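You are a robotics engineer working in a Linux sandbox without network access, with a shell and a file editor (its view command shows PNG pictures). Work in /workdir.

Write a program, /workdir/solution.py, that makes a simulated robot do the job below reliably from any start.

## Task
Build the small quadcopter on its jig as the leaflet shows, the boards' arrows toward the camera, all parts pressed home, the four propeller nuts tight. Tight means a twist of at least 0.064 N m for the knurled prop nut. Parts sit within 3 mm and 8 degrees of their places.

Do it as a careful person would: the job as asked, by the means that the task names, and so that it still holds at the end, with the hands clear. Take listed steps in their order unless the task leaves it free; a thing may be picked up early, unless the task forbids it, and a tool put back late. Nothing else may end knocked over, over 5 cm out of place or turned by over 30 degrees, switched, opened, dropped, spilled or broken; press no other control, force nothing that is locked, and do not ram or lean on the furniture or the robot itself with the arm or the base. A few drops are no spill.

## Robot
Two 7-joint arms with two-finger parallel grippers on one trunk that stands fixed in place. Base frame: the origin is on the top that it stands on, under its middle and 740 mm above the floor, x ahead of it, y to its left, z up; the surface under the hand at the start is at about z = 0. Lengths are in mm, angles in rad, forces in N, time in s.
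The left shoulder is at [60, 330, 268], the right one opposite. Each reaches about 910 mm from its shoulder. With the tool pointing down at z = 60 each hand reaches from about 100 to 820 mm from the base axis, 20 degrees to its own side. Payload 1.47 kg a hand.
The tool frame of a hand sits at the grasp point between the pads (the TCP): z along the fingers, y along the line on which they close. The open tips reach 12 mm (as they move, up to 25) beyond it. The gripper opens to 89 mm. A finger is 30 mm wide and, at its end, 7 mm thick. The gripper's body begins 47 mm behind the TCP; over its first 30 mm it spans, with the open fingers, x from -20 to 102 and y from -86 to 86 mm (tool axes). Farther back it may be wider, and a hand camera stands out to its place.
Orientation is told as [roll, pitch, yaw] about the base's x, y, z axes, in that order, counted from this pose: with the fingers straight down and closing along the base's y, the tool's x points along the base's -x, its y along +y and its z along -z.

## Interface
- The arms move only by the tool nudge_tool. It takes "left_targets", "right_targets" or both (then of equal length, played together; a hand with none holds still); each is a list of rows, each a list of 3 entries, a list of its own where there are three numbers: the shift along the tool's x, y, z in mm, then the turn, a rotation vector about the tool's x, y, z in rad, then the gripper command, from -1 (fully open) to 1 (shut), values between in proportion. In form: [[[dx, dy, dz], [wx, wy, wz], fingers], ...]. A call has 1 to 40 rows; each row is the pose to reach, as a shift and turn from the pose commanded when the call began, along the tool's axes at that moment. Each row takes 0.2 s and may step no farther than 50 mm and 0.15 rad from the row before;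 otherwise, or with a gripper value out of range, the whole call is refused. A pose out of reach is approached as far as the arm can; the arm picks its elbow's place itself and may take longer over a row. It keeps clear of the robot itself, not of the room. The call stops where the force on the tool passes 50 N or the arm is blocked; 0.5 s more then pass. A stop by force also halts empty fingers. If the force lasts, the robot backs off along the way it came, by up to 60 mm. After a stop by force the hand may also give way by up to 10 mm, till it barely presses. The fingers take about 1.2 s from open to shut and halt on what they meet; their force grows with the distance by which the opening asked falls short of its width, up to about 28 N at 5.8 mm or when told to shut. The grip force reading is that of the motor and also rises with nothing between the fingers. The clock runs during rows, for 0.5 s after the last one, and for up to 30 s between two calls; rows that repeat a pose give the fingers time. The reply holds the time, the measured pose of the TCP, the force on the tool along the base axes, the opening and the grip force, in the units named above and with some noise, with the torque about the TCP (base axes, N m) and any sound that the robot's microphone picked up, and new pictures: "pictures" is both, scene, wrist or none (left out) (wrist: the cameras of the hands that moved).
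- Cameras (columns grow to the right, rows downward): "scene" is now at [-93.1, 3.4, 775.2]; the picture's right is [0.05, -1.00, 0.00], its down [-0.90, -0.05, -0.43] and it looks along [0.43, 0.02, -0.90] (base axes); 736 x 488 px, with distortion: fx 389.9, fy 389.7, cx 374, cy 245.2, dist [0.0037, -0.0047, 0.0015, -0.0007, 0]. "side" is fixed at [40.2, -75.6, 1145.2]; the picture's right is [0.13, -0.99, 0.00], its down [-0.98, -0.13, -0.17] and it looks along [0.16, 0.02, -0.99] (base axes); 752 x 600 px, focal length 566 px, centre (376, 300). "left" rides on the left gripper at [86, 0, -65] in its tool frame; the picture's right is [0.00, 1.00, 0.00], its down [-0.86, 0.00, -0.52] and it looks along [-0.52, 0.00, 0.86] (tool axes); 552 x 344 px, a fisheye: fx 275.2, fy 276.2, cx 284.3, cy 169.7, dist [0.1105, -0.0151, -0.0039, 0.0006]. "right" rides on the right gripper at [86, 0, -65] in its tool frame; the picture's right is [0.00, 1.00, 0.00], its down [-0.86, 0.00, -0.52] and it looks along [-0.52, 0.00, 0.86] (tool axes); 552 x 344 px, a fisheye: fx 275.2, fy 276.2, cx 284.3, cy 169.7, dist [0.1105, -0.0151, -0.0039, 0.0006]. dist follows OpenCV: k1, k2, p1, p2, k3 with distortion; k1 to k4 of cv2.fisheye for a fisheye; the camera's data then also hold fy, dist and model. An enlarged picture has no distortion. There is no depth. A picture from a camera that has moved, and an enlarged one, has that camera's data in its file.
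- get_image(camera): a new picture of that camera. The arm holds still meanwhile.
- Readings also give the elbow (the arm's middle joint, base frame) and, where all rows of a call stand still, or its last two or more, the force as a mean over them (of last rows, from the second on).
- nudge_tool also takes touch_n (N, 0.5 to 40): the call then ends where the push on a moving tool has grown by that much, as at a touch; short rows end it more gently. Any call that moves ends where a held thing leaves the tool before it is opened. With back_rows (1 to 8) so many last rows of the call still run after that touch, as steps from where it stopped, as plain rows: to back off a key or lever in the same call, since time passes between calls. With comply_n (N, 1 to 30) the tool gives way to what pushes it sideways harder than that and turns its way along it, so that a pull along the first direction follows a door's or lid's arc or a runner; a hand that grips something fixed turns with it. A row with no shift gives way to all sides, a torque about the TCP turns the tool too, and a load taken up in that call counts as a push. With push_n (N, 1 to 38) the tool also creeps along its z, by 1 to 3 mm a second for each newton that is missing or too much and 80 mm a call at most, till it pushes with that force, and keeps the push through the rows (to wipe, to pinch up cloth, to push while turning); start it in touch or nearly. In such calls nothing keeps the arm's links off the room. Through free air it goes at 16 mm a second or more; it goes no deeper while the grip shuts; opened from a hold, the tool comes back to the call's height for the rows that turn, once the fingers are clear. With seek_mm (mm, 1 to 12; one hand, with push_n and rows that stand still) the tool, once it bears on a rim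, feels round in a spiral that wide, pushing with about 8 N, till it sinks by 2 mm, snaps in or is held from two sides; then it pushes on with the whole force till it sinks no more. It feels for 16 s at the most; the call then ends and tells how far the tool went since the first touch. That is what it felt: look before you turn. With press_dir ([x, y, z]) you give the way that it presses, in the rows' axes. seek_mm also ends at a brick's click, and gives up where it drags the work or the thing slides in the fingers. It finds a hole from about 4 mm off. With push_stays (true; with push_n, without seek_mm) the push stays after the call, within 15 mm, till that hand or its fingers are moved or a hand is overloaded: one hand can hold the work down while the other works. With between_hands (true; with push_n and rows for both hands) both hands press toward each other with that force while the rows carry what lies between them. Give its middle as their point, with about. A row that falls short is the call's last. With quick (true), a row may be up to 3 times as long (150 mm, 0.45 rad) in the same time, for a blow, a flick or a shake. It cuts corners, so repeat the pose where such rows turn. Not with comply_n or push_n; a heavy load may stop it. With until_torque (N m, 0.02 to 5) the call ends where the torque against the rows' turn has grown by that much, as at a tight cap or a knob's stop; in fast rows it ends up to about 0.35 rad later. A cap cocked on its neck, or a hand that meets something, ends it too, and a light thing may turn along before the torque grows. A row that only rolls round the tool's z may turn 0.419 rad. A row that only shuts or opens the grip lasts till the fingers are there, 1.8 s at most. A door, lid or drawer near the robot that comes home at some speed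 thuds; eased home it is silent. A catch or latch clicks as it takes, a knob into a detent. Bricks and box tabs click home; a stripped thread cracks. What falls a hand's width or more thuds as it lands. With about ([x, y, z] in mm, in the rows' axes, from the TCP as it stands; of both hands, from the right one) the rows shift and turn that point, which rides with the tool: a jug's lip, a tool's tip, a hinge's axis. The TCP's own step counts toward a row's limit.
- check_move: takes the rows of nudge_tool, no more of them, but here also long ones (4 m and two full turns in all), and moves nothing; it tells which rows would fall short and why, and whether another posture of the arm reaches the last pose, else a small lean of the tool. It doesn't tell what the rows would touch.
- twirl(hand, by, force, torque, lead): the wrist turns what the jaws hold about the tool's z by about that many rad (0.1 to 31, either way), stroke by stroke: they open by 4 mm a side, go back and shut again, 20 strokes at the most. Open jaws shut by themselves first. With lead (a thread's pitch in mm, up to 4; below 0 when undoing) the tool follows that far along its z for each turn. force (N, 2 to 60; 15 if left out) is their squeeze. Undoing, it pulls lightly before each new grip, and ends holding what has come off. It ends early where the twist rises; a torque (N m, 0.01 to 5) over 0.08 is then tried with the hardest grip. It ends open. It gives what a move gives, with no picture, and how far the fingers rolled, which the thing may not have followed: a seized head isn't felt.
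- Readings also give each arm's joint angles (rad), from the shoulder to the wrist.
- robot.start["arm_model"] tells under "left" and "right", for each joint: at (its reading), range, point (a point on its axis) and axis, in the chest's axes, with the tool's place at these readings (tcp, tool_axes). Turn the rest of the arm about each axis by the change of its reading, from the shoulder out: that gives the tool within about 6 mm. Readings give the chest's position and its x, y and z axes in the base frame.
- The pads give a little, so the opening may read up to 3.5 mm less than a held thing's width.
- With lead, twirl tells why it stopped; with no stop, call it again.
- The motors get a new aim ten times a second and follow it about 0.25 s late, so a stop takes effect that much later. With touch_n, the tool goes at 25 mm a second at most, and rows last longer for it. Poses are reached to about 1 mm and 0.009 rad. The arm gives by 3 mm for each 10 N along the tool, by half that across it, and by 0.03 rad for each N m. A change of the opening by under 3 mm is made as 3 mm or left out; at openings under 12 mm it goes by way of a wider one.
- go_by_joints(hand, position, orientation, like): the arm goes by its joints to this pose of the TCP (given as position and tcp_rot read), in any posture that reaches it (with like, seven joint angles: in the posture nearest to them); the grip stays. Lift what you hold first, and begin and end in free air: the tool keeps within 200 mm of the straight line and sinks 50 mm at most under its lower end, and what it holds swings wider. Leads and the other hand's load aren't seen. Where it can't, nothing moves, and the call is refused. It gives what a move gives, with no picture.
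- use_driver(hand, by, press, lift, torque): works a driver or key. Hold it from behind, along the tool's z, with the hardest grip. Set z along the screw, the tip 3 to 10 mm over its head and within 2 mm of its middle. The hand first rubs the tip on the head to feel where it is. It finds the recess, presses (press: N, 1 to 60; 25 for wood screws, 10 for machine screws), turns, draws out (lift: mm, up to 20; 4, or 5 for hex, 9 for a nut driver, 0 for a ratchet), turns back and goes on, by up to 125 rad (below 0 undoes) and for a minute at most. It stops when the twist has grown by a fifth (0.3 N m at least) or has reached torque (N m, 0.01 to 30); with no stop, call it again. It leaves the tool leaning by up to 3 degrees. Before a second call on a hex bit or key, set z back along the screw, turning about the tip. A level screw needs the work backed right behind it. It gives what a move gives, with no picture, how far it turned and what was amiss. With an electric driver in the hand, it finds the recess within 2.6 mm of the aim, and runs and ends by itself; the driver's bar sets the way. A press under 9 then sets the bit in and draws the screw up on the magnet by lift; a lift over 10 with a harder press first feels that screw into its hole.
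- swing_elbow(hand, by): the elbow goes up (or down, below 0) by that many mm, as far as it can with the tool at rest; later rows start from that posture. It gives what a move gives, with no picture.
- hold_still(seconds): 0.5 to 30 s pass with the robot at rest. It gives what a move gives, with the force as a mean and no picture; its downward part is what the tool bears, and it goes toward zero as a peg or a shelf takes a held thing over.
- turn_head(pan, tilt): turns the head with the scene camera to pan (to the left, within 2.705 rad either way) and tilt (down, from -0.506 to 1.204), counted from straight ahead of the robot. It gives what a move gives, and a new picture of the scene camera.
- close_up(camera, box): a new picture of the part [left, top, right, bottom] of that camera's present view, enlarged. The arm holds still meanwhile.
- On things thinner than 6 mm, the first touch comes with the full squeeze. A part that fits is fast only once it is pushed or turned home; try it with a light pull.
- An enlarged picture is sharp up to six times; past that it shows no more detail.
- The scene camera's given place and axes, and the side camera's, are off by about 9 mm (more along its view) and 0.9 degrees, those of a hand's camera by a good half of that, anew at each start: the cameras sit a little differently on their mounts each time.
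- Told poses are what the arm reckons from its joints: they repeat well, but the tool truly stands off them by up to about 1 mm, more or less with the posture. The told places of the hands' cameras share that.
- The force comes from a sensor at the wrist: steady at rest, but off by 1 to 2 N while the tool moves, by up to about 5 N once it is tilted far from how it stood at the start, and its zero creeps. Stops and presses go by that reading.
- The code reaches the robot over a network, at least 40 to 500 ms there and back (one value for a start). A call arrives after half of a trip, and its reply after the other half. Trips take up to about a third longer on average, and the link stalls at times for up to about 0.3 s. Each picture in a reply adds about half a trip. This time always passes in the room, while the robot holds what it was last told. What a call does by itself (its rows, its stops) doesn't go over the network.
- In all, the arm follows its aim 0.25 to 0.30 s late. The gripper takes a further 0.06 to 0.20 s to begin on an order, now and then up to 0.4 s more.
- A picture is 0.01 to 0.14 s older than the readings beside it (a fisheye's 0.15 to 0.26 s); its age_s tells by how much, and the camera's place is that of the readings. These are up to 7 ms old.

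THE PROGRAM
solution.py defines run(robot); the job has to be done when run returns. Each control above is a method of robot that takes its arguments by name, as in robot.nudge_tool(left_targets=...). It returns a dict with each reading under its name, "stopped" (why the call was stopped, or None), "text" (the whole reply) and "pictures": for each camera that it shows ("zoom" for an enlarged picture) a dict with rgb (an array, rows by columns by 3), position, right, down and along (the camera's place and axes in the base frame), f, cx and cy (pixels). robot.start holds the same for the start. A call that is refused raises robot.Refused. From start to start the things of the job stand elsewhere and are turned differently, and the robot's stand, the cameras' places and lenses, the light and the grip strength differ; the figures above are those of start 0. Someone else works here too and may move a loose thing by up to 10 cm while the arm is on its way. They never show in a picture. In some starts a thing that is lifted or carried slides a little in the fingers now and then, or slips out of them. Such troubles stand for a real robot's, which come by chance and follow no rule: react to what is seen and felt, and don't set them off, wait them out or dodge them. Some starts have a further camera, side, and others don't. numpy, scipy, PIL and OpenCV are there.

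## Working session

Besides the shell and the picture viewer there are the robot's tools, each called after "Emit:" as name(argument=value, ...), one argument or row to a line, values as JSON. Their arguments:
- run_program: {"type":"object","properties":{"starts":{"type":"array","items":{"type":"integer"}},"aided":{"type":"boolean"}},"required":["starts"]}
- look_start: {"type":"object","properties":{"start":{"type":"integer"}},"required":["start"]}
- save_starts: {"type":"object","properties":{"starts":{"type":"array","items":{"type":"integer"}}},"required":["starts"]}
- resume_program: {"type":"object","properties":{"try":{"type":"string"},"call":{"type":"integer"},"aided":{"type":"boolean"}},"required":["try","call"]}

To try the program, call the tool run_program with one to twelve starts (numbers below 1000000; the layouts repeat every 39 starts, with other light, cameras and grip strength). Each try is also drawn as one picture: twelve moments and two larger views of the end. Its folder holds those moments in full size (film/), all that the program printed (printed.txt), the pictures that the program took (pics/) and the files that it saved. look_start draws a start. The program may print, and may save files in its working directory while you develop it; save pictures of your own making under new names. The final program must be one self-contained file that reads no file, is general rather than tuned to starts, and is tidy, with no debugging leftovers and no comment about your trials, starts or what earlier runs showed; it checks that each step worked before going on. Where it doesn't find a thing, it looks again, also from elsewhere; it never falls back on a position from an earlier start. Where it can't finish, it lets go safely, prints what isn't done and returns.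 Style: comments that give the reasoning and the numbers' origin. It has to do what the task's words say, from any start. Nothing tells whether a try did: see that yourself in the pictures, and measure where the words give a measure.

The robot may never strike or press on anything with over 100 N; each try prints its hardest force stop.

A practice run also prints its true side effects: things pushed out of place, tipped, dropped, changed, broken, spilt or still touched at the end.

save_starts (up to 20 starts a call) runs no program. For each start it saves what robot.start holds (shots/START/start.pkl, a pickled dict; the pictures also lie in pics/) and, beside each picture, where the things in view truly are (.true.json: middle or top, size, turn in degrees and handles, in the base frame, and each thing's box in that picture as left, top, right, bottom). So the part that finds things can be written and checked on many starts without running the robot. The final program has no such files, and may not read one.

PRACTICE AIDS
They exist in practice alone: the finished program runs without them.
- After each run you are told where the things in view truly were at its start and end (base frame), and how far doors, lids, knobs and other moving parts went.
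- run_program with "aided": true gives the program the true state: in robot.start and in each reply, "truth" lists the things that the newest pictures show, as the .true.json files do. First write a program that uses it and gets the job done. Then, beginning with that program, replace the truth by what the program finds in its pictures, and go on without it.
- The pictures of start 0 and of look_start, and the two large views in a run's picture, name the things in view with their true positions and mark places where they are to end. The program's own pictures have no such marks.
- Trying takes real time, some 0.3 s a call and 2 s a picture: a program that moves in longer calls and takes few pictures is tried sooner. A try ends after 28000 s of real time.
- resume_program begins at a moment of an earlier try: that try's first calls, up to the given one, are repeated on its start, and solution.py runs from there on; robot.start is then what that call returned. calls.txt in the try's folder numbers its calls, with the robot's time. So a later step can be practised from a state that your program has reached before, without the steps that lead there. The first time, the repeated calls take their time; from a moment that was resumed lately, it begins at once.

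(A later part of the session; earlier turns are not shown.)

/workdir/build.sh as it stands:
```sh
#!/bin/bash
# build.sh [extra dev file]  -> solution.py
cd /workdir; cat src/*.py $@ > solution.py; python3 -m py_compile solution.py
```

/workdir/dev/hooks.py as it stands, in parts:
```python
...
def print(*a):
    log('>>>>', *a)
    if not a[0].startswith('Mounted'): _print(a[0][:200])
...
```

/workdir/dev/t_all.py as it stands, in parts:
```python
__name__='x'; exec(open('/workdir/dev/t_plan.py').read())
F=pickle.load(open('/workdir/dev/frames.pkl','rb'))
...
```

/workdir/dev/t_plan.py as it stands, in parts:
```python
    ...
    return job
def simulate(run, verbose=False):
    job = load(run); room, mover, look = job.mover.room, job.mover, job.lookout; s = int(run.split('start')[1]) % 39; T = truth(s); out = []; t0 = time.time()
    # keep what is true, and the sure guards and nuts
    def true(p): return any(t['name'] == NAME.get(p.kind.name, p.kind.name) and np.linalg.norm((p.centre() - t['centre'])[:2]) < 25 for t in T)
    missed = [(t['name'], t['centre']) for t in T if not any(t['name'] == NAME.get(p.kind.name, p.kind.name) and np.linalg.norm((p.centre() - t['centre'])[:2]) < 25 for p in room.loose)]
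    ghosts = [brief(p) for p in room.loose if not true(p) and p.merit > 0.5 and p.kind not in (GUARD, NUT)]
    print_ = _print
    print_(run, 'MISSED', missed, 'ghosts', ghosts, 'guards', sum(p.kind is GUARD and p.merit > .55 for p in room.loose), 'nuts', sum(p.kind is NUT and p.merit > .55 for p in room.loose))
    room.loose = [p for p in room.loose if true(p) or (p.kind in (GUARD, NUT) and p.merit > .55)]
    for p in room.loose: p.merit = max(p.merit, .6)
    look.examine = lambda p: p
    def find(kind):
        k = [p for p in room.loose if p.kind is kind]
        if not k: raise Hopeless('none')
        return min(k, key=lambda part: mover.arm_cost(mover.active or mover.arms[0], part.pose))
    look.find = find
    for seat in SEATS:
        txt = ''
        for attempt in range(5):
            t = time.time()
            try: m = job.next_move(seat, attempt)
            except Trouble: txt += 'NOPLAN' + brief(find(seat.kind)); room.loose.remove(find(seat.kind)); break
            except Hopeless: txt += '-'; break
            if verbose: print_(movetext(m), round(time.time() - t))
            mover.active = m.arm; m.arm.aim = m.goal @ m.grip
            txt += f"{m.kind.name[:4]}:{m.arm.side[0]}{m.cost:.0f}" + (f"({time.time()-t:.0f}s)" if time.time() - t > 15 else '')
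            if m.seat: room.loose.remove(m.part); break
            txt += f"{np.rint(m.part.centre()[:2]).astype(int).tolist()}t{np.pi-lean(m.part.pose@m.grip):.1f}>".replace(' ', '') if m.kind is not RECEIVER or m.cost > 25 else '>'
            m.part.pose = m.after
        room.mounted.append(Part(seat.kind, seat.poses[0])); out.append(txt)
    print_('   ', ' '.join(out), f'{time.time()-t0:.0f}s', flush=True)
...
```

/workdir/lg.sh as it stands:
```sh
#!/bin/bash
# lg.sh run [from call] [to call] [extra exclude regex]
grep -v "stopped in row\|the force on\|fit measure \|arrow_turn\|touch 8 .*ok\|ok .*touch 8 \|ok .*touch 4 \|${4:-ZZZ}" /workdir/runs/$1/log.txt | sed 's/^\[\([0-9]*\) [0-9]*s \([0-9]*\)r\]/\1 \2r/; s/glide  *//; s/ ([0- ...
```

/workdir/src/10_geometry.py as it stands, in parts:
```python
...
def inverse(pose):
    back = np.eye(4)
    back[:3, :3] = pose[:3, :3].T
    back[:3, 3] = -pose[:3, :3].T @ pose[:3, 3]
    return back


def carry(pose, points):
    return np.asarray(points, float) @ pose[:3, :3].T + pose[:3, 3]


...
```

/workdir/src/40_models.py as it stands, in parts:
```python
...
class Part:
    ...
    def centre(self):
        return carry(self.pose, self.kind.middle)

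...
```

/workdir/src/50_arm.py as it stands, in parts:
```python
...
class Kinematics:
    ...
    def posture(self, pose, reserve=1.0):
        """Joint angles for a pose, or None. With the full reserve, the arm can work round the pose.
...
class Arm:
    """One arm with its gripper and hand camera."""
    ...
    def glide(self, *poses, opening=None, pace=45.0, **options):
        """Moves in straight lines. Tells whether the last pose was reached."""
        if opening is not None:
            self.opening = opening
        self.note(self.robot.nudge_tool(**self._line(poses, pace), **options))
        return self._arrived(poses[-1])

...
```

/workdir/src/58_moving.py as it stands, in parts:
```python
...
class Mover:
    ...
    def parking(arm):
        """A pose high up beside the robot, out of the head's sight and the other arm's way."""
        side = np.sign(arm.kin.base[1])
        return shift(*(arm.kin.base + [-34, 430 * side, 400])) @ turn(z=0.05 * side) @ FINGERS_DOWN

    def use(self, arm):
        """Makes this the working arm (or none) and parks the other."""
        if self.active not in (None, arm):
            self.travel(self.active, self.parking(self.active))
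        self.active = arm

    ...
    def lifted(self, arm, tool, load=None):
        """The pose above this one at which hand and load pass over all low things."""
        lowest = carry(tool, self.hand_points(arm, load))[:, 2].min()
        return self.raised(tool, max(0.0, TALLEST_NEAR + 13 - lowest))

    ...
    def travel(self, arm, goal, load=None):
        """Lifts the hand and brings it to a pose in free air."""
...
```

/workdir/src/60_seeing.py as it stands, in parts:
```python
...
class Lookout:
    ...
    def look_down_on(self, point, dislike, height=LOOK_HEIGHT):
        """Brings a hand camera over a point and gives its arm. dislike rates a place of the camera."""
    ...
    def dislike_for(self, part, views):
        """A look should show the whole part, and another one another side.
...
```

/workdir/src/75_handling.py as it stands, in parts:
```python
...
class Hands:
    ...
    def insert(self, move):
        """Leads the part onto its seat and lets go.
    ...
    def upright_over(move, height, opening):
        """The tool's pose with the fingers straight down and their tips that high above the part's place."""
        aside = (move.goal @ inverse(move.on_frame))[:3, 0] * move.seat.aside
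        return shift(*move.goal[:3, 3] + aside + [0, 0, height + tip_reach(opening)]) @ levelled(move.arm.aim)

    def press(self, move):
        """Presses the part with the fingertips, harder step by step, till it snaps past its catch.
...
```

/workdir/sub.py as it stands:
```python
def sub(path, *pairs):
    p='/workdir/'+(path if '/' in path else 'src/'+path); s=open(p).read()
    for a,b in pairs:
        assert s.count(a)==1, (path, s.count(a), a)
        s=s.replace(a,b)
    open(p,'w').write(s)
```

Emit:
run_program(
  starts=[129,90],
)

```text
start 129: the program ran to its end; ended at 149 s after 82 calls; force stops 0; side effects: none; picture: runs/023_start129/film.png
truly, at the start (base frame, mm): speed control board middle [-6.0, -211.0, 5.0], turned 66.0 degrees; flight control board middle [23.0, -415.0, 5.0], turned 11.0 degrees; video board middle [137.0, -86.0, 5.0], turned 0.0 degrees; orange propeller middle [353.0, -242.0, 20.0], turned -16.0 degrees; teal propeller middle [324.0, -337.0, 20.0], turned -16.0 degrees; orange propeller middle [310.0, -385.0, 20.0], turned -16.0 degrees; teal propeller middle [339.0, -289.0, 20.0], turned -16.0 degrees; camera middle [277.0, -194.0, 11.0], turned -105.0 degrees; receiver middle [121.0, -188.0, 6.0], turned 28.0 degrees; battery deck middle [505.0, 184.0, 7.0], turned -16.0 degrees; small battery middle [428.0, -128.0, 12.0], turned 167.0 degrees; antenna middle [198.0, -187.0, 7.0], turned -33.0 degrees; propeller guard middle [216.0, 137.0, 15.0], turned -97.0 degrees; knurled prop nut middle [145.0, -399.0, 7.0], turned -23.0 degrees; propeller guard middle [257.0, 261.0, 15.0], turned -87.0 degrees; knurled prop nut middle [156.0, -348.0, 7.0], turned 39.0 degrees
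truly, at the end (base frame, mm): speed control board middle [-6.0, -211.0, 5.0], turned 66.0 degrees; flight control board middle [23.0, -415.0, 5.0], turned 11.0 degrees; video board middle [137.0, -86.0, 5.0], turned 0.0 degrees; orange propeller middle [353.0, -242.0, 20.0], turned -16.0 degrees; teal propeller middle [324.0, -337.0, 20.0], turned -16.0 degrees; orange propeller middle [310.0, -385.0, 20.0], turned -16.0 degrees; teal propeller middle [339.0, -289.0, 20.0], turned -16.0 degrees; camera middle [277.0, -194.0, 11.0], turned -105.0 degrees; receiver middle [121.0, -188.0, 6.0], turned 28.0 degrees; battery deck middle [295.0, -37.0, 65.0], turned -103.0 degrees; small battery middle [295.0, -37.0, 74.0], turned 77.0 degrees; antenna middle [198.0, -187.0, 7.0], turned -33.0 degrees; propeller guard middle [216.0, 137.0, 15.0], turned -97.0 degrees; knurled prop nut middle [145.0, -399.0, 7.0], turned -23.0 degrees; propeller guard middle [257.0, 261.0, 15.0], turned -87.0 degrees; knurled prop nut middle [156.0, -348.0, 7.0], turned 39.0 degrees

start 90: the program ran to its end; ended at 136 s after 85 calls; force stops 0; side effects: none; picture: runs/023_start90/film.png
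truly, at the start (base frame, mm): speed control board middle [-6.0, -211.0, 5.0], turned 66.0 degrees; flight control board middle [23.0, -415.0, 5.0], turned 11.0 degrees; video board middle [137.0, -86.0, 5.0], turned 0.0 degrees; orange propeller middle [353.0, -242.0, 20.0], turned -16.0 degrees; teal propeller middle [324.0, -337.0, 20.0], turned -16.0 degrees; orange propeller middle [310.0, -385.0, 20.0], turned -16.0 degrees; teal propeller middle [339.0, -289.0, 20.0], turned -16.0 degrees; camera middle [277.0, -194.0, 11.0], turned -105.0 degrees; receiver middle [121.0, -188.0, 6.0], turned 28.0 degrees; battery deck middle [505.0, 184.0, 7.0], turned -16.0 degrees; small battery middle [428.0, -128.0, 12.0], turned 167.0 degrees; antenna middle [198.0, -187.0, 7.0], turned -33.0 degrees; propeller guard middle [216.0, 137.0, 15.0], turned -97.0 degrees; knurled prop nut middle [145.0, -399.0, 7.0], turned -23.0 degrees; propeller guard middle [257.0, 261.0, 15.0], turned -87.0 degrees; knurled prop nut middle [156.0, -348.0, 7.0], turned 39.0 degrees
truly, at the end (base frame, mm): speed control board middle [-6.0, -211.0, 5.0], turned 66.0 degrees; flight control board middle [23.0, -415.0, 5.0], turned 11.0 degrees; video board middle [137.0, -86.0, 5.0], turned 0.0 degrees; orange propeller middle [353.0, -242.0, 20.0], turned -16.0 degrees; teal propeller middle [324.0, -337.0, 20.0], turned -16.0 degrees; orange propeller middle [310.0, -385.0, 20.0], turned -16.0 degrees; teal propeller middle [339.0, -289.0, 20.0], turned -16.0 degrees; camera middle [277.0, -194.0, 11.0], turned -105.0 degrees; receiver middle [121.0, -188.0, 6.0], turned 28.0 degrees; battery deck middle [295.0, -37.0, 65.0], turned -103.0 degrees; small battery middle [295.0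, -37.0, 74.0], turned -103.0 degrees; antenna middle [198.0, -187.0, 7.0], turned -33.0 degrees; propeller guard middle [216.0, 137.0, 15.0], turned -97.0 degrees; knurled prop nut middle [145.0, -399.0, 7.0], turned -23.0 degrees; propeller guard middle [257.0, 261.0, 15.0], turned -87.0 degrees; knurled prop nut middle [156.0, -348.0, 7.0], turned 39.0 degrees
```

```bash
cd /workdir && W=170 ./lg.sh 023_start129 38 | grep -v "fit \|look_round"; echo; W=170 ./lg.sh 023_start90 38 | grep -v "fit \|look_round"
```

```text
39 103r stop touch 14 off [ 0.18 0.44 13.63] F [-0.5, -0.3, 1.3] w 35.8 sq 27.7
47 112r press True aim [ 0.21 -0.4 -3.5 ] at [0.19 0.1 2.16] rot [0.05 0.22 0.09] F [-4.4 -5.2 15. ] w 0.0 
48 114r nudge_tool ['heard: snap']
48 114r press True aim [-0.64 -1.28 -7. ] at [ 0.19 -0.1 1.36] rot [0.14 0.09 0.09] F [-6.1 -5.6 19.2] w 0.0 
49 115r press True aim [0. 0. 1.36] at [ 0.19 -0.1 1.46] rot [0.16 0.2 0.09] F [ 0.6 -0.1 0.7] w 0.0 
50 116r press True aim [ 0. 0. 22.5] at [-0.11 0.4 22.36] rot [0.16 0.2 0.09] F [-0.2 0.1 -0.3] w 0.0 
50 116r ==== step 19 battery at x 0, y 0 of the frame
54 122r next_move right batt[428,-128,12]84 cost 7.8 w 60 margin 5.0 lean 0.01->0.00 goal [294.61 -35.96 61.1 ] seat
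63 131r pick width 60.2 force 26.7
69 142r stop touch 14 off [ 0.73 0.5 14.05] F [0.0, 0.0, 0.5] w 60.2 sq 26.6
77 150r press True aim [ 0. -0.69 -3.5 ] at [0.5 0.39 2.05] rot [ 0.11 -0.03 0.01] F [-4.7 -3.3 13.2] w 0.0 
78 151r press True aim [-1.2 -1.57 -7. ] at [0.5 0.29 1.95] rot [ 0.25 -0.18 0.01] F [-4.3 -3.7 18.5] w 0.0 
79 152r nudge_tool ['heard: snap']
79 152r press True aim [ -2.35 -2.41 -10.5 ] at [-0. 0.09 0.95] rot [ 0.16 -0.33 -0.11] F [-3.3 -5.1 22.3] w 0.0 
80 153r press True aim [0. 0. 0.95] at [ 0.1 -0.01 1.15] rot [ 0.11 -0.03 -0.11] F [-0.2 -0.2 0.5] w 0.0 
81 154r press True aim [ 0. 0. 12.] at [-0.3 0.09 12.05] rot [ 0.2 -0.16 -0.11] F [-0.3 -0.1 -0.4] w 0.0 
82 157r ==== end

40 96r stop touch 14 off [-0.1 -0.07 13.38] F [0.3, 0.8, 1.4] w 36.0 sq 27.6
48 105r press True aim [-0.2 0.08 -3.5 ] at [ 0.1 -0.48 1.92] rot [ 0.03 -0.12 -0.08] F [-4.1 5.6 14.4] w 0.0 
49 106r nudge_tool ['heard: snap']
49 106r press True aim [-0.92 1.41 -7. ] at [ 0.1 -0.08 0.92] rot [-0.03 -0.11 -0.08] F [-3.7 5.3 17.4] w 0.0 
50 107r press True aim [0. 0. 0.92] at [ 0.1 -0.08 1.02] rot [-0.03 -0.11 -0.08] F [-0.2 0. 0.7] w 0.0 
51 109r press True aim [ 0. 0. 22.5] at [ 0.1 -0.28 22.32] rot [-0.03 -0.11 -0.08] F [-0.2 0. -0.1] w 0.0 
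51 109r ==== step 19 battery at x 0, y 0 of the frame
55 115r next_move left batt[428,-128,12]88 cost 7.4 w 30 margin 5.0 lean 0.00->0.00 goal [294.91 -36.69 61.1 ] seat
64 125r pick width 30.0 force 27.5
70 135r stop touch 14 off [ 0.04 -0.29 13.88] F [-0.1, 0.5, 1.5] w 30.0 sq 28.1
78 143r press True aim [ 0.16 0.26 -3.5 ] at [-0.36 -0.46 1.75] rot [-0.11 0.02 -0.14] F [-3.5 3.6 12.5] w 0.0 
79 144r press True aim [-0.01 1.26 -7. ] at [-0.26 -0.46 1.65] rot [-0.19 -0.07 -0.14] F [-5.2 4.5 18.1] w 0.0 
80 145r nudge_tool ['heard: snap']
80 145r press True aim [ -0.53 2.39 -10.5 ] at [-0.26 -0.26 0.75] rot [-0.3 -0.05 -0.14] F [-4.7 4.6 21.6] w 0.0 
81 146r press True aim [0. 0. 0.75] at [-0.26 -0.36 0.95] rot [ 0. 0. -0.02] F [0.3 0.1 1. ] w 0.0 
82 147r press True aim [ 0. 0. 12.] at [-0.46 -0.06 11.95] rot [-0.02 -0.11 0.04] F [-0.1 0.2 -0.1] w 0.0 
85 151r ==== end
```

```bash
cd /workdir && python3 - <<'EOF'
import sys; sys.path.insert(0,'/workdir')
from sub import sub
sub('dev/t_plan.py',
("            mover.active = m.arm; m.arm.aim = m.goal @ m.grip\n", "            txt += play(job, m)\n"),
("def simulate(run, verbose=False):", '''def _glide(arm, *poses, **k):
    arm.aim = arm.pose = poses[-1]; q = arm.kin.posture(arm.aim, 0)
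    if q is not None: arm.q = q
    arm.reply = dict(arm.reply, stopped=None); return True
def _swing(arm, pose, q): arm.aim = arm.pose = pose; arm.q = q; return True
Arm.glide, Arm.swing = _glide, _swing
def play(job, m):
    mover, look, arm = job.mover, job.lookout, m.arm; stage = 'look'
    try:
        look.take_up = mover.use
        a = look.look_down_on(m.part.centre(), look.dislike_for(m.part, []))
        stage = 'use'; mover.use(arm); stage = 'topick'; tool = m.part.pose @ m.grip
        mover.travel(arm, mover.lifted(arm, tool)); arm.opening = m.width; arm.glide(tool)
        stage = 'carry'; tool, load = m.goal @ m.grip, carry(inverse(m.grip), m.kind.cloud)
        mover.travel(arm, mover.lifted(arm, tool, load), load); arm.glide(tool)
        if m.seat and m.kind.press:
            arm.glide(Hands.upright_over(m, m.kind.press[0] + 6, 0)); arm.opening = 0
            if arm.kin.posture(arm.aim, 0) is None: return '[NOPRESS]'
        return ''
    except Trouble as e:
        for a in mover.arms: a.glide(mover.parking(a))
        mover.active = None
        return f'[FAIL-{stage}]'
def simulate(run, verbose=False):'''),
("    look.examine = lambda p: p\n", "    look.examine = lambda p: p\n    for a in mover.arms: a.glide(mover.parking(a))\n    mover.active = None\n"),
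("        txt = ''\n", "        txt = ''; mover.failed = []\n"))
EOF
export OMP_NUM_THREADS=1 OPENBLAS_NUM_THREADS=1
(python3 dev/t_all.py $(seq 0 2 38) > /tmp/all0.txt 2>&1 &); (python3 dev/t_all.py $(seq 1 2 38) > /tmp/all1.txt 2>&1 &); sleep 540; cat /tmp/all0.txt /tmp/all1.txt
```

```text
0 






















spee:r21[58,-86]t0.4>spee:r6 flig:r25[64,-219]t0.4>flig:r7 rece:l8>rece:l6>rece:l5 ante:r16[417,-432]t0.3>ante:r1 batt:l1[391,-121]t0.0>- deck:l15[573,241]t0.0>deck:l2
2 



















ante:r34[151,-259]t0.3>ante:l7 guar:l11[206,401]t0.2>guar:l3 nut:r11[168,-222]t0.2>nut:r3
4 

>>>>
Traceback (most recent call last):
  File "/workdir/src/60_seeing.py", line 146, in look_down_on
    mover.travel(arm, tool)
    ~~~~~~~~~~~~^^^^^^^^^^^
  File "/workdir/src/58_moving.py", line 119, in travel
    raise Trouble(f"the {arm.side} hand did not get through")
x.Trouble: the left hand did not get through

During handling of the above exception, another exception occurred:

Traceback (most recent call last):
  File "/workdir/dev/t_all.py", line 27, in <module>
    for s in sys.argv[1:]: simulate('x_start'+s)
                           ~~~~~~~~^^^^^^^^^^^^^
  File "<string>", line 70, in simulate
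  File "<string>", line 31, in play
  File "/workdir/src/60_seeing.py", line 149, in look_down_on
    print(f"Trying another view: {trouble}.")
    ~~~~~^^^^^^^^^^^^^^^^^^^^^^^^^^^^^^^^^^^^
  File "/workdir/dev/hooks.py", line 30, in print
    if not a[0].startswith('Mounted'): _print(a[0][:200])
                                       ~~~~~~^^^^^^^^^^^^
  File "/workdir/dev/t_all.py", line 26, in _print
    else: _p(' '.join(w for w in a[1].split() if 'NOPLAN' in w or '[' in w or w.count('>')>1 or max(map(int,__import__('re').findall(r':[lr](\d+)',w)),default=0)>16),flush=True)
                                 ~^^^
IndexError: tuple index out of range
1 



















vide:l17[205,338]t0.4>vide:l7 came:l15[100,65]t0.2>came:l3 ante:l36[241,-132]t0.9>ante:l1
3 



















came:r11[156,-196]t0.2>came:r3 nut:l12[93,-50]t0.5>nut:l3 nut:l18[-4,-224]t0.4>nut:l3
5 



















spee:l25[336,-125]t0.2>spee:l7 nut:l9(17s)[202,222]t0.2>nut:l2 deck:l9[618,499]t0.2>deck:l2
7 


















flig:r18[89,58]t0.5>flig:r9 guar:l14[232,367]t0.2>guar:l3
9 


















batt:l1[416,113]t0.0>- deck:l7[632,509]t0.0>deck:l2
11 

















batt:l11[224,253]t0.2>batt:l4
13 


















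came:l14[204,253]t0.4>came:l4 deck:l6[618,508]t0.0>deck:l2
15 




















ante:l4[305,15]t0.1>spee:l7 vide:l14[195,237]t0.2>vide:l7 rece:l6>rece:l5>rece:l5 guar:l14[201,372]t0.4>guar:l3
17 


















vide:l23[145,263]t0.4>vide:l7 deck:l6[610,504]t0.0>deck:l2
19 



















rece:r10>rece:r7>rece:r5 came:r19[146,-250]t0.4>came:r4 [FAIL-topick]ante:l20 nut:r18[15,-207]t0.4>nut:r2
21 


















ante:r6[180,-98]t0.1>ante:l5 guar:l9[239,410]t0.2>guar:l3
23 


















flig:r14[23,-90]t0.2>flig:r6 came:l10[135,-33]t0.4>came:l3
25 


















ante:l28[392,24]t0.7>ante:l2 guar:l10[212,249]t0.2>guar:l3
27 




















ante:l10[146,32]t0.6>vide:l11 rece:l8>rece:l6>rece:l5 ante:l1[497,466]t0.1>ante:l1 guar:l10[219,378]t0.2>guar:l3
29 
>>>>
Traceback (most recent call last):
  File "/workdir/src/60_seeing.py", line 146, in look_down_on
    mover.travel(arm, tool)
    ~~~~~~~~~~~~^^^^^^^^^^^
  File "/workdir/src/58_moving.py", line 119, in travel
    raise Trouble(f"the {arm.side} hand did not get through")
x.Trouble: the right hand did not get through

During handling of the above exception, another exception occurred:

Traceback (most recent call last):
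  File "/workdir/dev/t_all.py", line 27, in <module>
    for s in sys.argv[1:]: simulate('x_start'+s)
                           ~~~~~~~~^^^^^^^^^^^^^
  File "<string>", line 70, in simulate
  File "<string>", line 31, in play
  File "/workdir/src/60_seeing.py", line 149, in look_down_on
    print(f"Trying another view: {trouble}.")
    ~~~~~^^^^^^^^^^^^^^^^^^^^^^^^^^^^^^^^^^^^
  File "/workdir/dev/hooks.py", line 30, in print
    if not a[0].startswith('Mounted'): _print(a[0][:200])
                                       ~~~~~~^^^^^^^^^^^^
  File "/workdir/dev/t_all.py", line 26, in _print
    else: _p(' '.join(w for w in a[1].split() if 'NOPLAN' in w or '[' in w or w.count('>')>1 or max(map(int,__import__('re').findall(r':[lr](\d+)',w)),default=0)>16),flush=True)
                                 ~^^^
IndexError: tuple index out of range
```

```bash
cd /workdir && python3 - <<'EOF'
import sys; sys.path.insert(0,'/workdir')
from sub import sub
sub('dev/t_plan.py', ("def play(job, m):", '''def print(*a): pass
def log(*a): pass
_travel = Mover.travel
def travel(s, arm, goal, load=None):
    try: _travel(s, arm, goal, load)
    except Trouble:
        sys.stdout.write(f"  NOROUTE {arm.side} from {np.rint(arm.aim[:3,3])} q {arm.q} to {np.rint(goal[:3,3])} q {arm.kin.posture(goal, .2)} load {load is not None}\\n")
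        pickle.dump((arm.side, arm.aim, arm.q, arm.opening, goal, load, s.room.frame), open(f'/tmp/off/noroute_{int(time.time()*10)%100000}.pkl', 'wb')); raise
Mover.travel = travel
def play(job, m):'''))
EOF
export OMP_NUM_THREADS=1 OPENBLAS_NUM_THREADS=1
(python3 dev/t_all.py $(seq 4 2 38) > /tmp/all0.txt 2>&1 &); (python3 dev/t_all.py 19 $(seq 29 2 38) > /tmp/all1.txt 2>&1 &); sleep 420; cat /tmp/all0.txt /tmp/all1.txt
```

```text
4   NOROUTE left from [344.  13. 124.] q [ 0.84  0.01  0.    2.36  0.    0.78 -2.52] to [-14. -85. 135.] q [ 1.75 -0.03  0.    2.36  0.    0.81 -2.18] load False
spee:l20 flig:l20 rece:l9>rece:l7>rece:l5 ante:l13[295,-159]t0.1>ante:r13 nut:r1[395,-117]t0.0>-
6 vide:l19[180,274]t0.4>vide:l7 rece:l12>rece:l5>rece:l5 deck:l10[626,492]t0.0>deck:l2
8 rece:l12>rece:l6>rece:l5 deck:l10[629,491]t0.0>deck:l2
10 batt:l0[415,129]t0.0>-
12 spee:r25[-6,-211]t0.4>spee:r7 flig:r38[23,-415]t0.5>flig:r7 ante:r4[198,-187]t0.1>ante:r2 nut:r20[144,-399]t0.5>nut:r2 nut:r27[156,-348]t0.5>nut:r2
14 flig:l18[87,-30]t0.5>flig:l7 teal:l1[443,-24]t0.0>teal:l1[454,25]t0.0>oran:l2[432,-73]t0.0>NOPLANante[509,-22,7]100 nut:l10[203,255]t0.2>nut:l2
16 rece:l17>rece:l6>rece:l5 guar:l10[166,471]t0.2>guar:l3 deck:l10[628,484]t0.0>deck:l2
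18 rece:r16>rece:r8>rece:r6 came:r19[215,-367]t0.5>came:r5 ante:r4[421,-395]t0.1>ante:r1 guar:l15[214,361]t0.2>guar:l3
20 spee:l20[237,378]t0.2>spee:l6 nut:l10[119,176]t0.2>nut:l2
22 spee:l18 rece:l9>rece:l8>rece:l6 nut:l31[102,-245]t0.4>nut:l3
24 spee:r19 vide:l25[127,227]t0.4>vide:l6 rece:l9>rece:l6>rece:l5 teal:l1[431,1]t0.0>teal:l1[436,51]t0.0>NOPLANante[505,-7,7]100
26 spee:r26 rece:r6>rece:r5>rece:r5 came:r23[525,-209]t0.2>came:r5 batt:l18
28 flig:l31[119,-244]t0.4>flig:l6 rece:l13>rece:l9>rece:l5 came:l20 ante:l21[158,-240]t0.6>ante:l2 guar:l11[216,361]t0.2>guar:l3 deck:l9[561,249]t0.2>deck:l2
30 flig:r19[204,-277]t0.4>flig:r8 vide:r20[75,-197]t0.4>vide:r7 came:r16[156,-219]t0.4>came:r4 batt:l0[274,201]t0.0>guar:l12[221,361]t0.2>guar:l4 deck:l12[558,314]t0.2>deck:l2
32 nut:l13[169,232]t0.4>nut:l2
34 flig:l22[45,92]t0.2>flig:l7 vide:l17[99,-27]t0.6>vide:l7 came:l15[227,330]t0.4>came:l3
36 spee:l26[185,306]t0.4>spee:l7 ante:l6[260,-46]t0.4>flig:l7 vide:l14[154,199]t0.2>vide:l6 rece:l34[70,9]t0.6>rece:l6>rece:l5 oran:l1[425,119]t0.0>-
38 vide:l14[63,157]t0.2>vide:l6 rece:l13>rece:l7>rece:l5 guar:l11[223,302]t0.2>guar:l3
19   NOROUTE left from [ 26. 760. 400.] q [-1.65 -0.13  0.    1.69  0.    1.58  1.54] to [ 184. -201.  129.] q [ 1.52  0.25  0.    2.2  -1.34  0.7   2.12] load False
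rece:r10>rece:r7>rece:r5 came:r19[146,-250]t0.4>came:r4 [FAIL-topick]ante:l20 nut:r18[15,-207]t0.4>nut:r2
29   NOROUTE right from [  26. -760.  400.] q [-1.65 -0.13  0.    1.69  0.    1.58  1.54] to [ -50. -102.  135.] q [ 2.02 -0.67  0.    2.9  -0.    0.91  0.06] load False
  NOROUTE right from [  26. -760.  400.] q [-1.65 -0.13  0.    1.69  0.    1.58  1.54] to [ -90. -129.  135.] q [ 2.21 -0.68  0.    2.91 -0.    0.92 -0.14] load False
spee:r27[-2,-217]t0.4>spee:r6 flig:r16[191,-251]t0.2>flig:r7 vide:r17[104,31]t0.5>vide:r7 ante:r9[302,-308]t0.1>ante:r3
31 deck:l11[625,481]t0.0>deck:l2
33 flig:l19[146,-215]t0.2>flig:l7 vide:l18[94,-38]t0.5>vide:l7 came:r19 ante:r10[449,-337]t0.1>ante:l5 nut:l1[385,-13]t0.0>-
35 vide:l22[90,51]t0.2>vide:l7 rece:l10>rece:l6>rece:l5 deck:l9[626,511]t0.2>deck:l2
37   NOROUTE right from [  26. -760.  400.] q [-1.65 -0.13  0.    1.69  0.    1.58  1.54] to [204. 268. 124.] q [ 1.33  0.59  0.    1.53  0.    1.02 -0.04] load False
[FAIL-topick]spee:r25 vide:l16[79,179]t0.2>vide:l7 guar:l10[167,467]t0.2>guar:l3
```

```bash
cd /workdir && echo "
STEPS = range(6)" > dev/exp12.py && ./build.sh dev/hooks.py dev/exp12.py
```

```text
(no output)
```

Emit:
run_program(
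  starts=[75,67,66,83],
)

```text
start 75: the program ran to its end; ended at 1360 s after 685 calls; force stops 0; side effects: none; picture: runs/024_start75/film.png
truly, at the start (base frame, mm): speed control board middle [186.0, 306.0, 5.0], turned 24.0 degrees; flight control board middle [286.0, -34.0, 5.0], turned 16.0 degrees; video board middle [154.0, 199.0, 5.0], turned 131.0 degrees; orange propeller middle [425.0, 119.0, 20.0], turned 0.0 degrees; teal propeller middle [425.0, 19.0, 20.0], turned 0.0 degrees; orange propeller middle [425.0, -31.0, 20.0], turned 0.0 degrees; teal propeller middle [425.0, 69.0, 20.0], turned 0.0 degrees; camera middle [302.0, 105.0, 11.0], turned -27.0 degrees; receiver middle [70.0, 9.0, 6.0], turned 172.0 degrees; battery deck middle [527.0, 492.0, 7.0], turned 95.0 degrees; small battery middle [528.0, 172.0, 12.0], turned 167.0 degrees; antenna middle [260.0, -46.0, 7.0], turned 30.0 degrees; propeller guard middle [210.0, 480.0, 15.0], turned 81.0 degrees; knurled prop nut middle [348.0, -94.0, 7.0], turned -74.0 degrees; propeller guard middle [405.0, 552.0, 15.0], turned -89.0 degrees; knurled prop nut middle [106.0, 131.0, 7.0], turned -45.0 degrees
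truly, at the end (base frame, mm): speed control board middle [395.0, 263.0, 29.0], turned -103.0 degrees; flight control board middle [395.0, 263.0, 38.0], turned -103.0 degrees; video board middle [394.0, 263.0, 47.0], turned -103.0 degrees; orange propeller middle [425.0, 119.0, 20.0], turned 0.0 degrees; teal propeller middle [425.0, 19.0, 20.0], turned 0.0 degrees; orange propeller middle [425.0, -31.0, 20.0], turned 0.0 degrees; teal propeller middle [425.0, 69.0, 20.0], turned 0.0 degrees; camera middle [326.0, 279.0, 32.0], turned -103.0 degrees; receiver middle [453.0, 250.0, 30.0], turned -103.0 degrees; battery deck middle [527.0, 492.0, 7.0], turned 95.0 degrees; small battery middle [303.0, 41.0, 12.0], turned -150.0 degrees; antenna middle [479.0, 197.0, 7.0], turned -9.0 degrees; propeller guard middle [210.0, 480.0, 15.0], turned 81.0 degrees; knurled prop nut middle [348.0, -94.0, 7.0], turned -74.0 degrees; propeller guard middle [405.0, 552.0, 15.0], turned -89.0 degrees; knurled prop nut middle [106.0, 131.0, 7.0], turned -45.0 degrees
Looking on: the receiver is not where it was seen.
Looking on: the receiver is not where it was seen.
Looking on: the receiver is not where it was seen.
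Trying anew: the left hand did not get through.
Trying another view: the left hand did not get through.
Trying another view: the right hand did not get through.
Looking on: the receiver cannot be made out.
Looking on: the receiver is not where it was seen.
Looking on: the receiver is not where it was seen.
Looking on: the receiver is not where it was seen.
Looking on: the receiver is not where it was seen.
Looking on: the receiver is not where it was seen.
Trying another view: the left hand did not get through.
Trying another view: the left hand did not get through.
Trying another view: the left hand did not get through.
Looking on: the receiver cannot be made out.
Looking on: the receiver is not where it was seen.
Trying another view: the left hand did not get through.
The camera did not go down; leading it on anew.
The camera did not go down; leading it on anew.
The antenna did not go down; leading it on anew.
Trying anew: the antenna has slipped out.
Trying anew: the antenna cannot be made out.
The antenna did not go down; leading it on anew.
Trying anew: the antenna has slipped out.
Trying anew: the antenna cannot be made out.
Trying anew: the antenna cannot be gripped.
Trying anew: the antenna cannot be gripped.
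Trying anew: the antenna cannot be gripped.
Trying anew: the antenna cannot be gripped.
Trying anew: the antenna cannot be gripped.
Trying anew: the antenna cannot be gripped.
Trying anew: the antenna cannot be gripped.
Trying anew: the antenna cannot be gripped.
Trying anew: the antenna cannot be gripped.
Trying anew: the antenna cannot be gripped.
Trying anew: the antenna cannot be gripped.
Trying anew: the antenna cannot be gripped.
Trying anew: the antenna cannot be gripped.
Trying anew: the antenna cannot be gripped.
Trying anew: the antenna cannot be gripped.
STOPPING at 5: the antenna cannot be brought to its seat

start 67: the program ran to its end; ended at 607 s after 600 calls; force stops 0; side effects: none; picture: runs/024_start67/film.png
truly, at the start (base frame, mm): speed control board middle [203.0, 33.0, 5.0], turned 95.0 degrees; flight control board middle [119.0, -244.0, 5.0], turned -157.0 degrees; video board middle [154.0, -29.0, 5.0], turned -168.0 degrees; orange propeller middle [365.0, -135.0, 20.0], turned 6.0 degrees; teal propeller middle [375.0, -235.0, 20.0], turned 6.0 degrees; orange propeller middle [380.0, -284.0, 20.0], turned 6.0 degrees; teal propeller middle [370.0, -185.0, 20.0], turned 6.0 degrees; camera middle [211.0, -336.0, 11.0], turned -43.0 degrees; receiver middle [184.0, -146.0, 6.0], turned -119.0 degrees; battery deck middle [561.0, 249.0, 7.0], turned 6.0 degrees; small battery middle [461.0, -120.0, 12.0], turned -180.0 degrees; antenna middle [158.0, -240.0, 7.0], turned 174.0 degrees; propeller guard middle [228.0, 188.0, 15.0], turned 76.0 degrees; knurled prop nut middle [208.0, -69.0, 7.0], turned -33.0 degrees; propeller guard middle [216.0, 361.0, 15.0], turned 132.0 degrees; knurled prop nut middle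 [252.0, -170.0, 7.0], turned 48.0 degrees
truly, at the end (base frame, mm): speed control board middle [344.0, 13.0, 29.0], turned -103.0 degrees; flight control board middle [345.0, 14.0, 38.0], turned -103.0 degrees; video board middle [345.0, 13.0, 47.0], turned -103.0 degrees; orange propeller middle [365.0, -135.0, 20.0], turned 6.0 degrees; teal propeller middle [375.0, -235.0, 20.0], turned 6.0 degrees; orange propeller middle [380.0, -284.0, 20.0], turned 6.0 degrees; teal propeller middle [370.0, -185.0, 20.0], turned 6.0 degrees; camera middle [276.0, 29.0, 32.0], turned -103.0 degrees; receiver middle [403.0, 0.0, 30.0], turned -103.0 degrees; battery deck middle [561.0, 249.0, 7.0], turned 6.0 degrees; small battery middle [461.0, -120.0, 12.0], turned -180.0 degrees; antenna middle [430.0, -6.0, 54.0], turned -178.0 degrees; propeller guard middle [228.0, 188.0, 15.0], turned 76.0 degrees; knurled prop nut middle [208.0, -69.0, 7.0], turned -33.0 degrees; propeller guard middle [216.0, 361.0, 15.0], turned 132.0 degrees; knurled prop nut middle [252.0, -170.0, 7.0], turned 48.0 degrees
Looking on: the receiver cannot be made out.
Looking on: the receiver cannot be made out.
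Looking on: the receiver is not where it was seen.
Trying anew: the camera has moved.
Looking on: the camera is not where it was seen.
Trying anew: the antenna has moved.

start 66: the program ran to its end; ended at 363 s after 272 calls; force stops 0; side effects: none; picture: runs/024_start66/film.png
truly, at the start (base frame, mm): speed control board middle [294.0, 17.0, 5.0], turned -90.0 degrees; flight control board middle [202.0, 105.0, 5.0], turned 172.0 degrees; video board middle [152.0, 40.0, 5.0], turned -88.0 degrees; orange propeller middle [466.0, 105.0, 20.0], turned -9.0 degrees; teal propeller middle [451.0, 6.0, 20.0], turned -9.0 degrees; orange propeller middle [443.0, -43.0, 20.0], turned -9.0 degrees; teal propeller middle [459.0, 56.0, 20.0], turned -9.0 degrees; camera middle [307.0, 85.0, 11.0], turned -23.0 degrees; receiver middle [217.0, 175.0, 6.0], turned 7.0 degrees; battery deck middle [599.0, 478.0, 7.0], turned 6.0 degrees; small battery middle [388.0, 450.0, 12.0], turned -89.0 degrees; antenna middle [146.0, 32.0, 13.0], turned -123.0 degrees; propeller guard middle [219.0, 378.0, 15.0], turned -15.0 degrees; knurled prop nut middle [267.0, 85.0, 7.0], turned -114.0 degrees; propeller guard middle [258.0, 535.0, 15.0], turned 62.0 degrees; knurled prop nut middle [277.0, -32.0, 7.0], turned 23.0 degrees
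truly, at the end (base frame, mm): speed control board middle [395.0, 264.0, 29.0], turned -103.0 degrees; flight control board middle [395.0, 264.0, 38.0], turned -103.0 degrees; video board middle [395.0, 264.0, 47.0], turned -103.0 degrees; orange propeller middle [466.0, 105.0, 20.0], turned -9.0 degrees; teal propeller middle [451.0, 6.0, 20.0], turned -9.0 degrees; orange propeller middle [443.0, -43.0, 20.0], turned -9.0 degrees; teal propeller middle [459.0, 56.0, 20.0], turned -9.0 degrees; camera middle [326.0, 279.0, 32.0], turned -103.0 degrees; receiver middle [453.0, 250.0, 30.0], turned -103.0 degrees; battery deck middle [599.0, 478.0, 7.0], turned 6.0 degrees; small battery middle [388.0, 450.0, 12.0], turned -89.0 degrees; antenna middle [480.0, 244.0, 54.0], turned 133.0 degrees; propeller guard middle [219.0, 378.0, 15.0], turned -15.0 degrees; knurled prop nut middle [267.0, 85.0, 7.0], turned -114.0 degrees; propeller guard middle [258.0, 535.0, 15.0], turned 62.0 degrees; knurled prop nut middle [277.0, -32.0, 7.0], turned 23.0 degrees

start 83: the program ran to its end; ended at 440 s after 255 calls; force stops 0; side effects: none; picture: runs/024_start83/film.png
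truly, at the start (base frame, mm): speed control board middle [336.0, -125.0, 5.0], turned 16.0 degrees; flight control board middle [290.0, 3.0, 5.0], turned -8.0 degrees; video board middle [164.0, 119.0, 5.0], turned -159.0 degrees; orange propeller middle [465.0, 73.0, 20.0], turned -13.0 degrees; teal propeller middle [443.0, -24.0, 20.0], turned -13.0 degrees; orange propeller middle [432.0, -73.0, 20.0], turned -13.0 degrees; teal propeller middle [454.0, 25.0, 20.0], turned -13.0 degrees; camera middle [258.0, 283.0, 11.0], turned -121.0 degrees; receiver middle [231.0, 26.0, 6.0], turned 137.0 degrees; battery deck middle [618.0, 499.0, 7.0], turned 3.0 degrees; small battery middle [293.0, 84.0, 12.0], turned 171.0 degrees; antenna middle [333.0, -107.0, 13.0], turned 124.0 degrees; propeller guard middle [219.0, 510.0, 15.0], turned 73.0 degrees; knurled prop nut middle [202.0, 222.0, 7.0], turned -38.0 degrees; propeller guard middle [373.0, 600.0, 15.0], turned -48.0 degrees; knurled prop nut middle [390.0, 134.0, 7.0], turned 66.0 degrees
truly, at the end (base frame, mm): speed control board middle [395.0, 263.0, 29.0], turned -103.0 degrees; flight control board middle [395.0, 263.0, 38.0], turned -103.0 degrees; video board middle [395.0, 263.0, 47.0], turned -103.0 degrees; orange propeller middle [465.0, 73.0, 20.0], turned -13.0 degrees; teal propeller middle [443.0, -24.0, 20.0], turned -13.0 degrees; orange propeller middle [432.0, -73.0, 20.0], turned -13.0 degrees; teal propeller middle [454.0, 25.0, 20.0], turned -13.0 degrees; camera middle [326.0, 279.0, 32.0], turned -103.0 degrees; receiver middle [453.0, 250.0, 30.0], turned -103.0 degrees; battery deck middle [618.0, 499.0, 7.0], turned 3.0 degrees; small battery middle [293.0, 84.0, 12.0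], turned 171.0 degrees; antenna middle [480.0, 244.0, 54.0], turned 77.0 degrees; propeller guard middle [219.0, 510.0, 15.0], turned 73.0 degrees; knurled prop nut middle [202.0, 222.0, 7.0], turned -38.0 degrees; propeller guard middle [373.0, 600.0, 15.0], turned -48.0 degrees; knurled prop nut middle [390.0, 134.0, 7.0], turned 66.0 degrees
Trying anew: the antenna is not where it was seen.
Looking on: the receiver is not where it was seen.
Trying anew: the receiver has moved.
Looking on: the receiver is not where it was seen.
```

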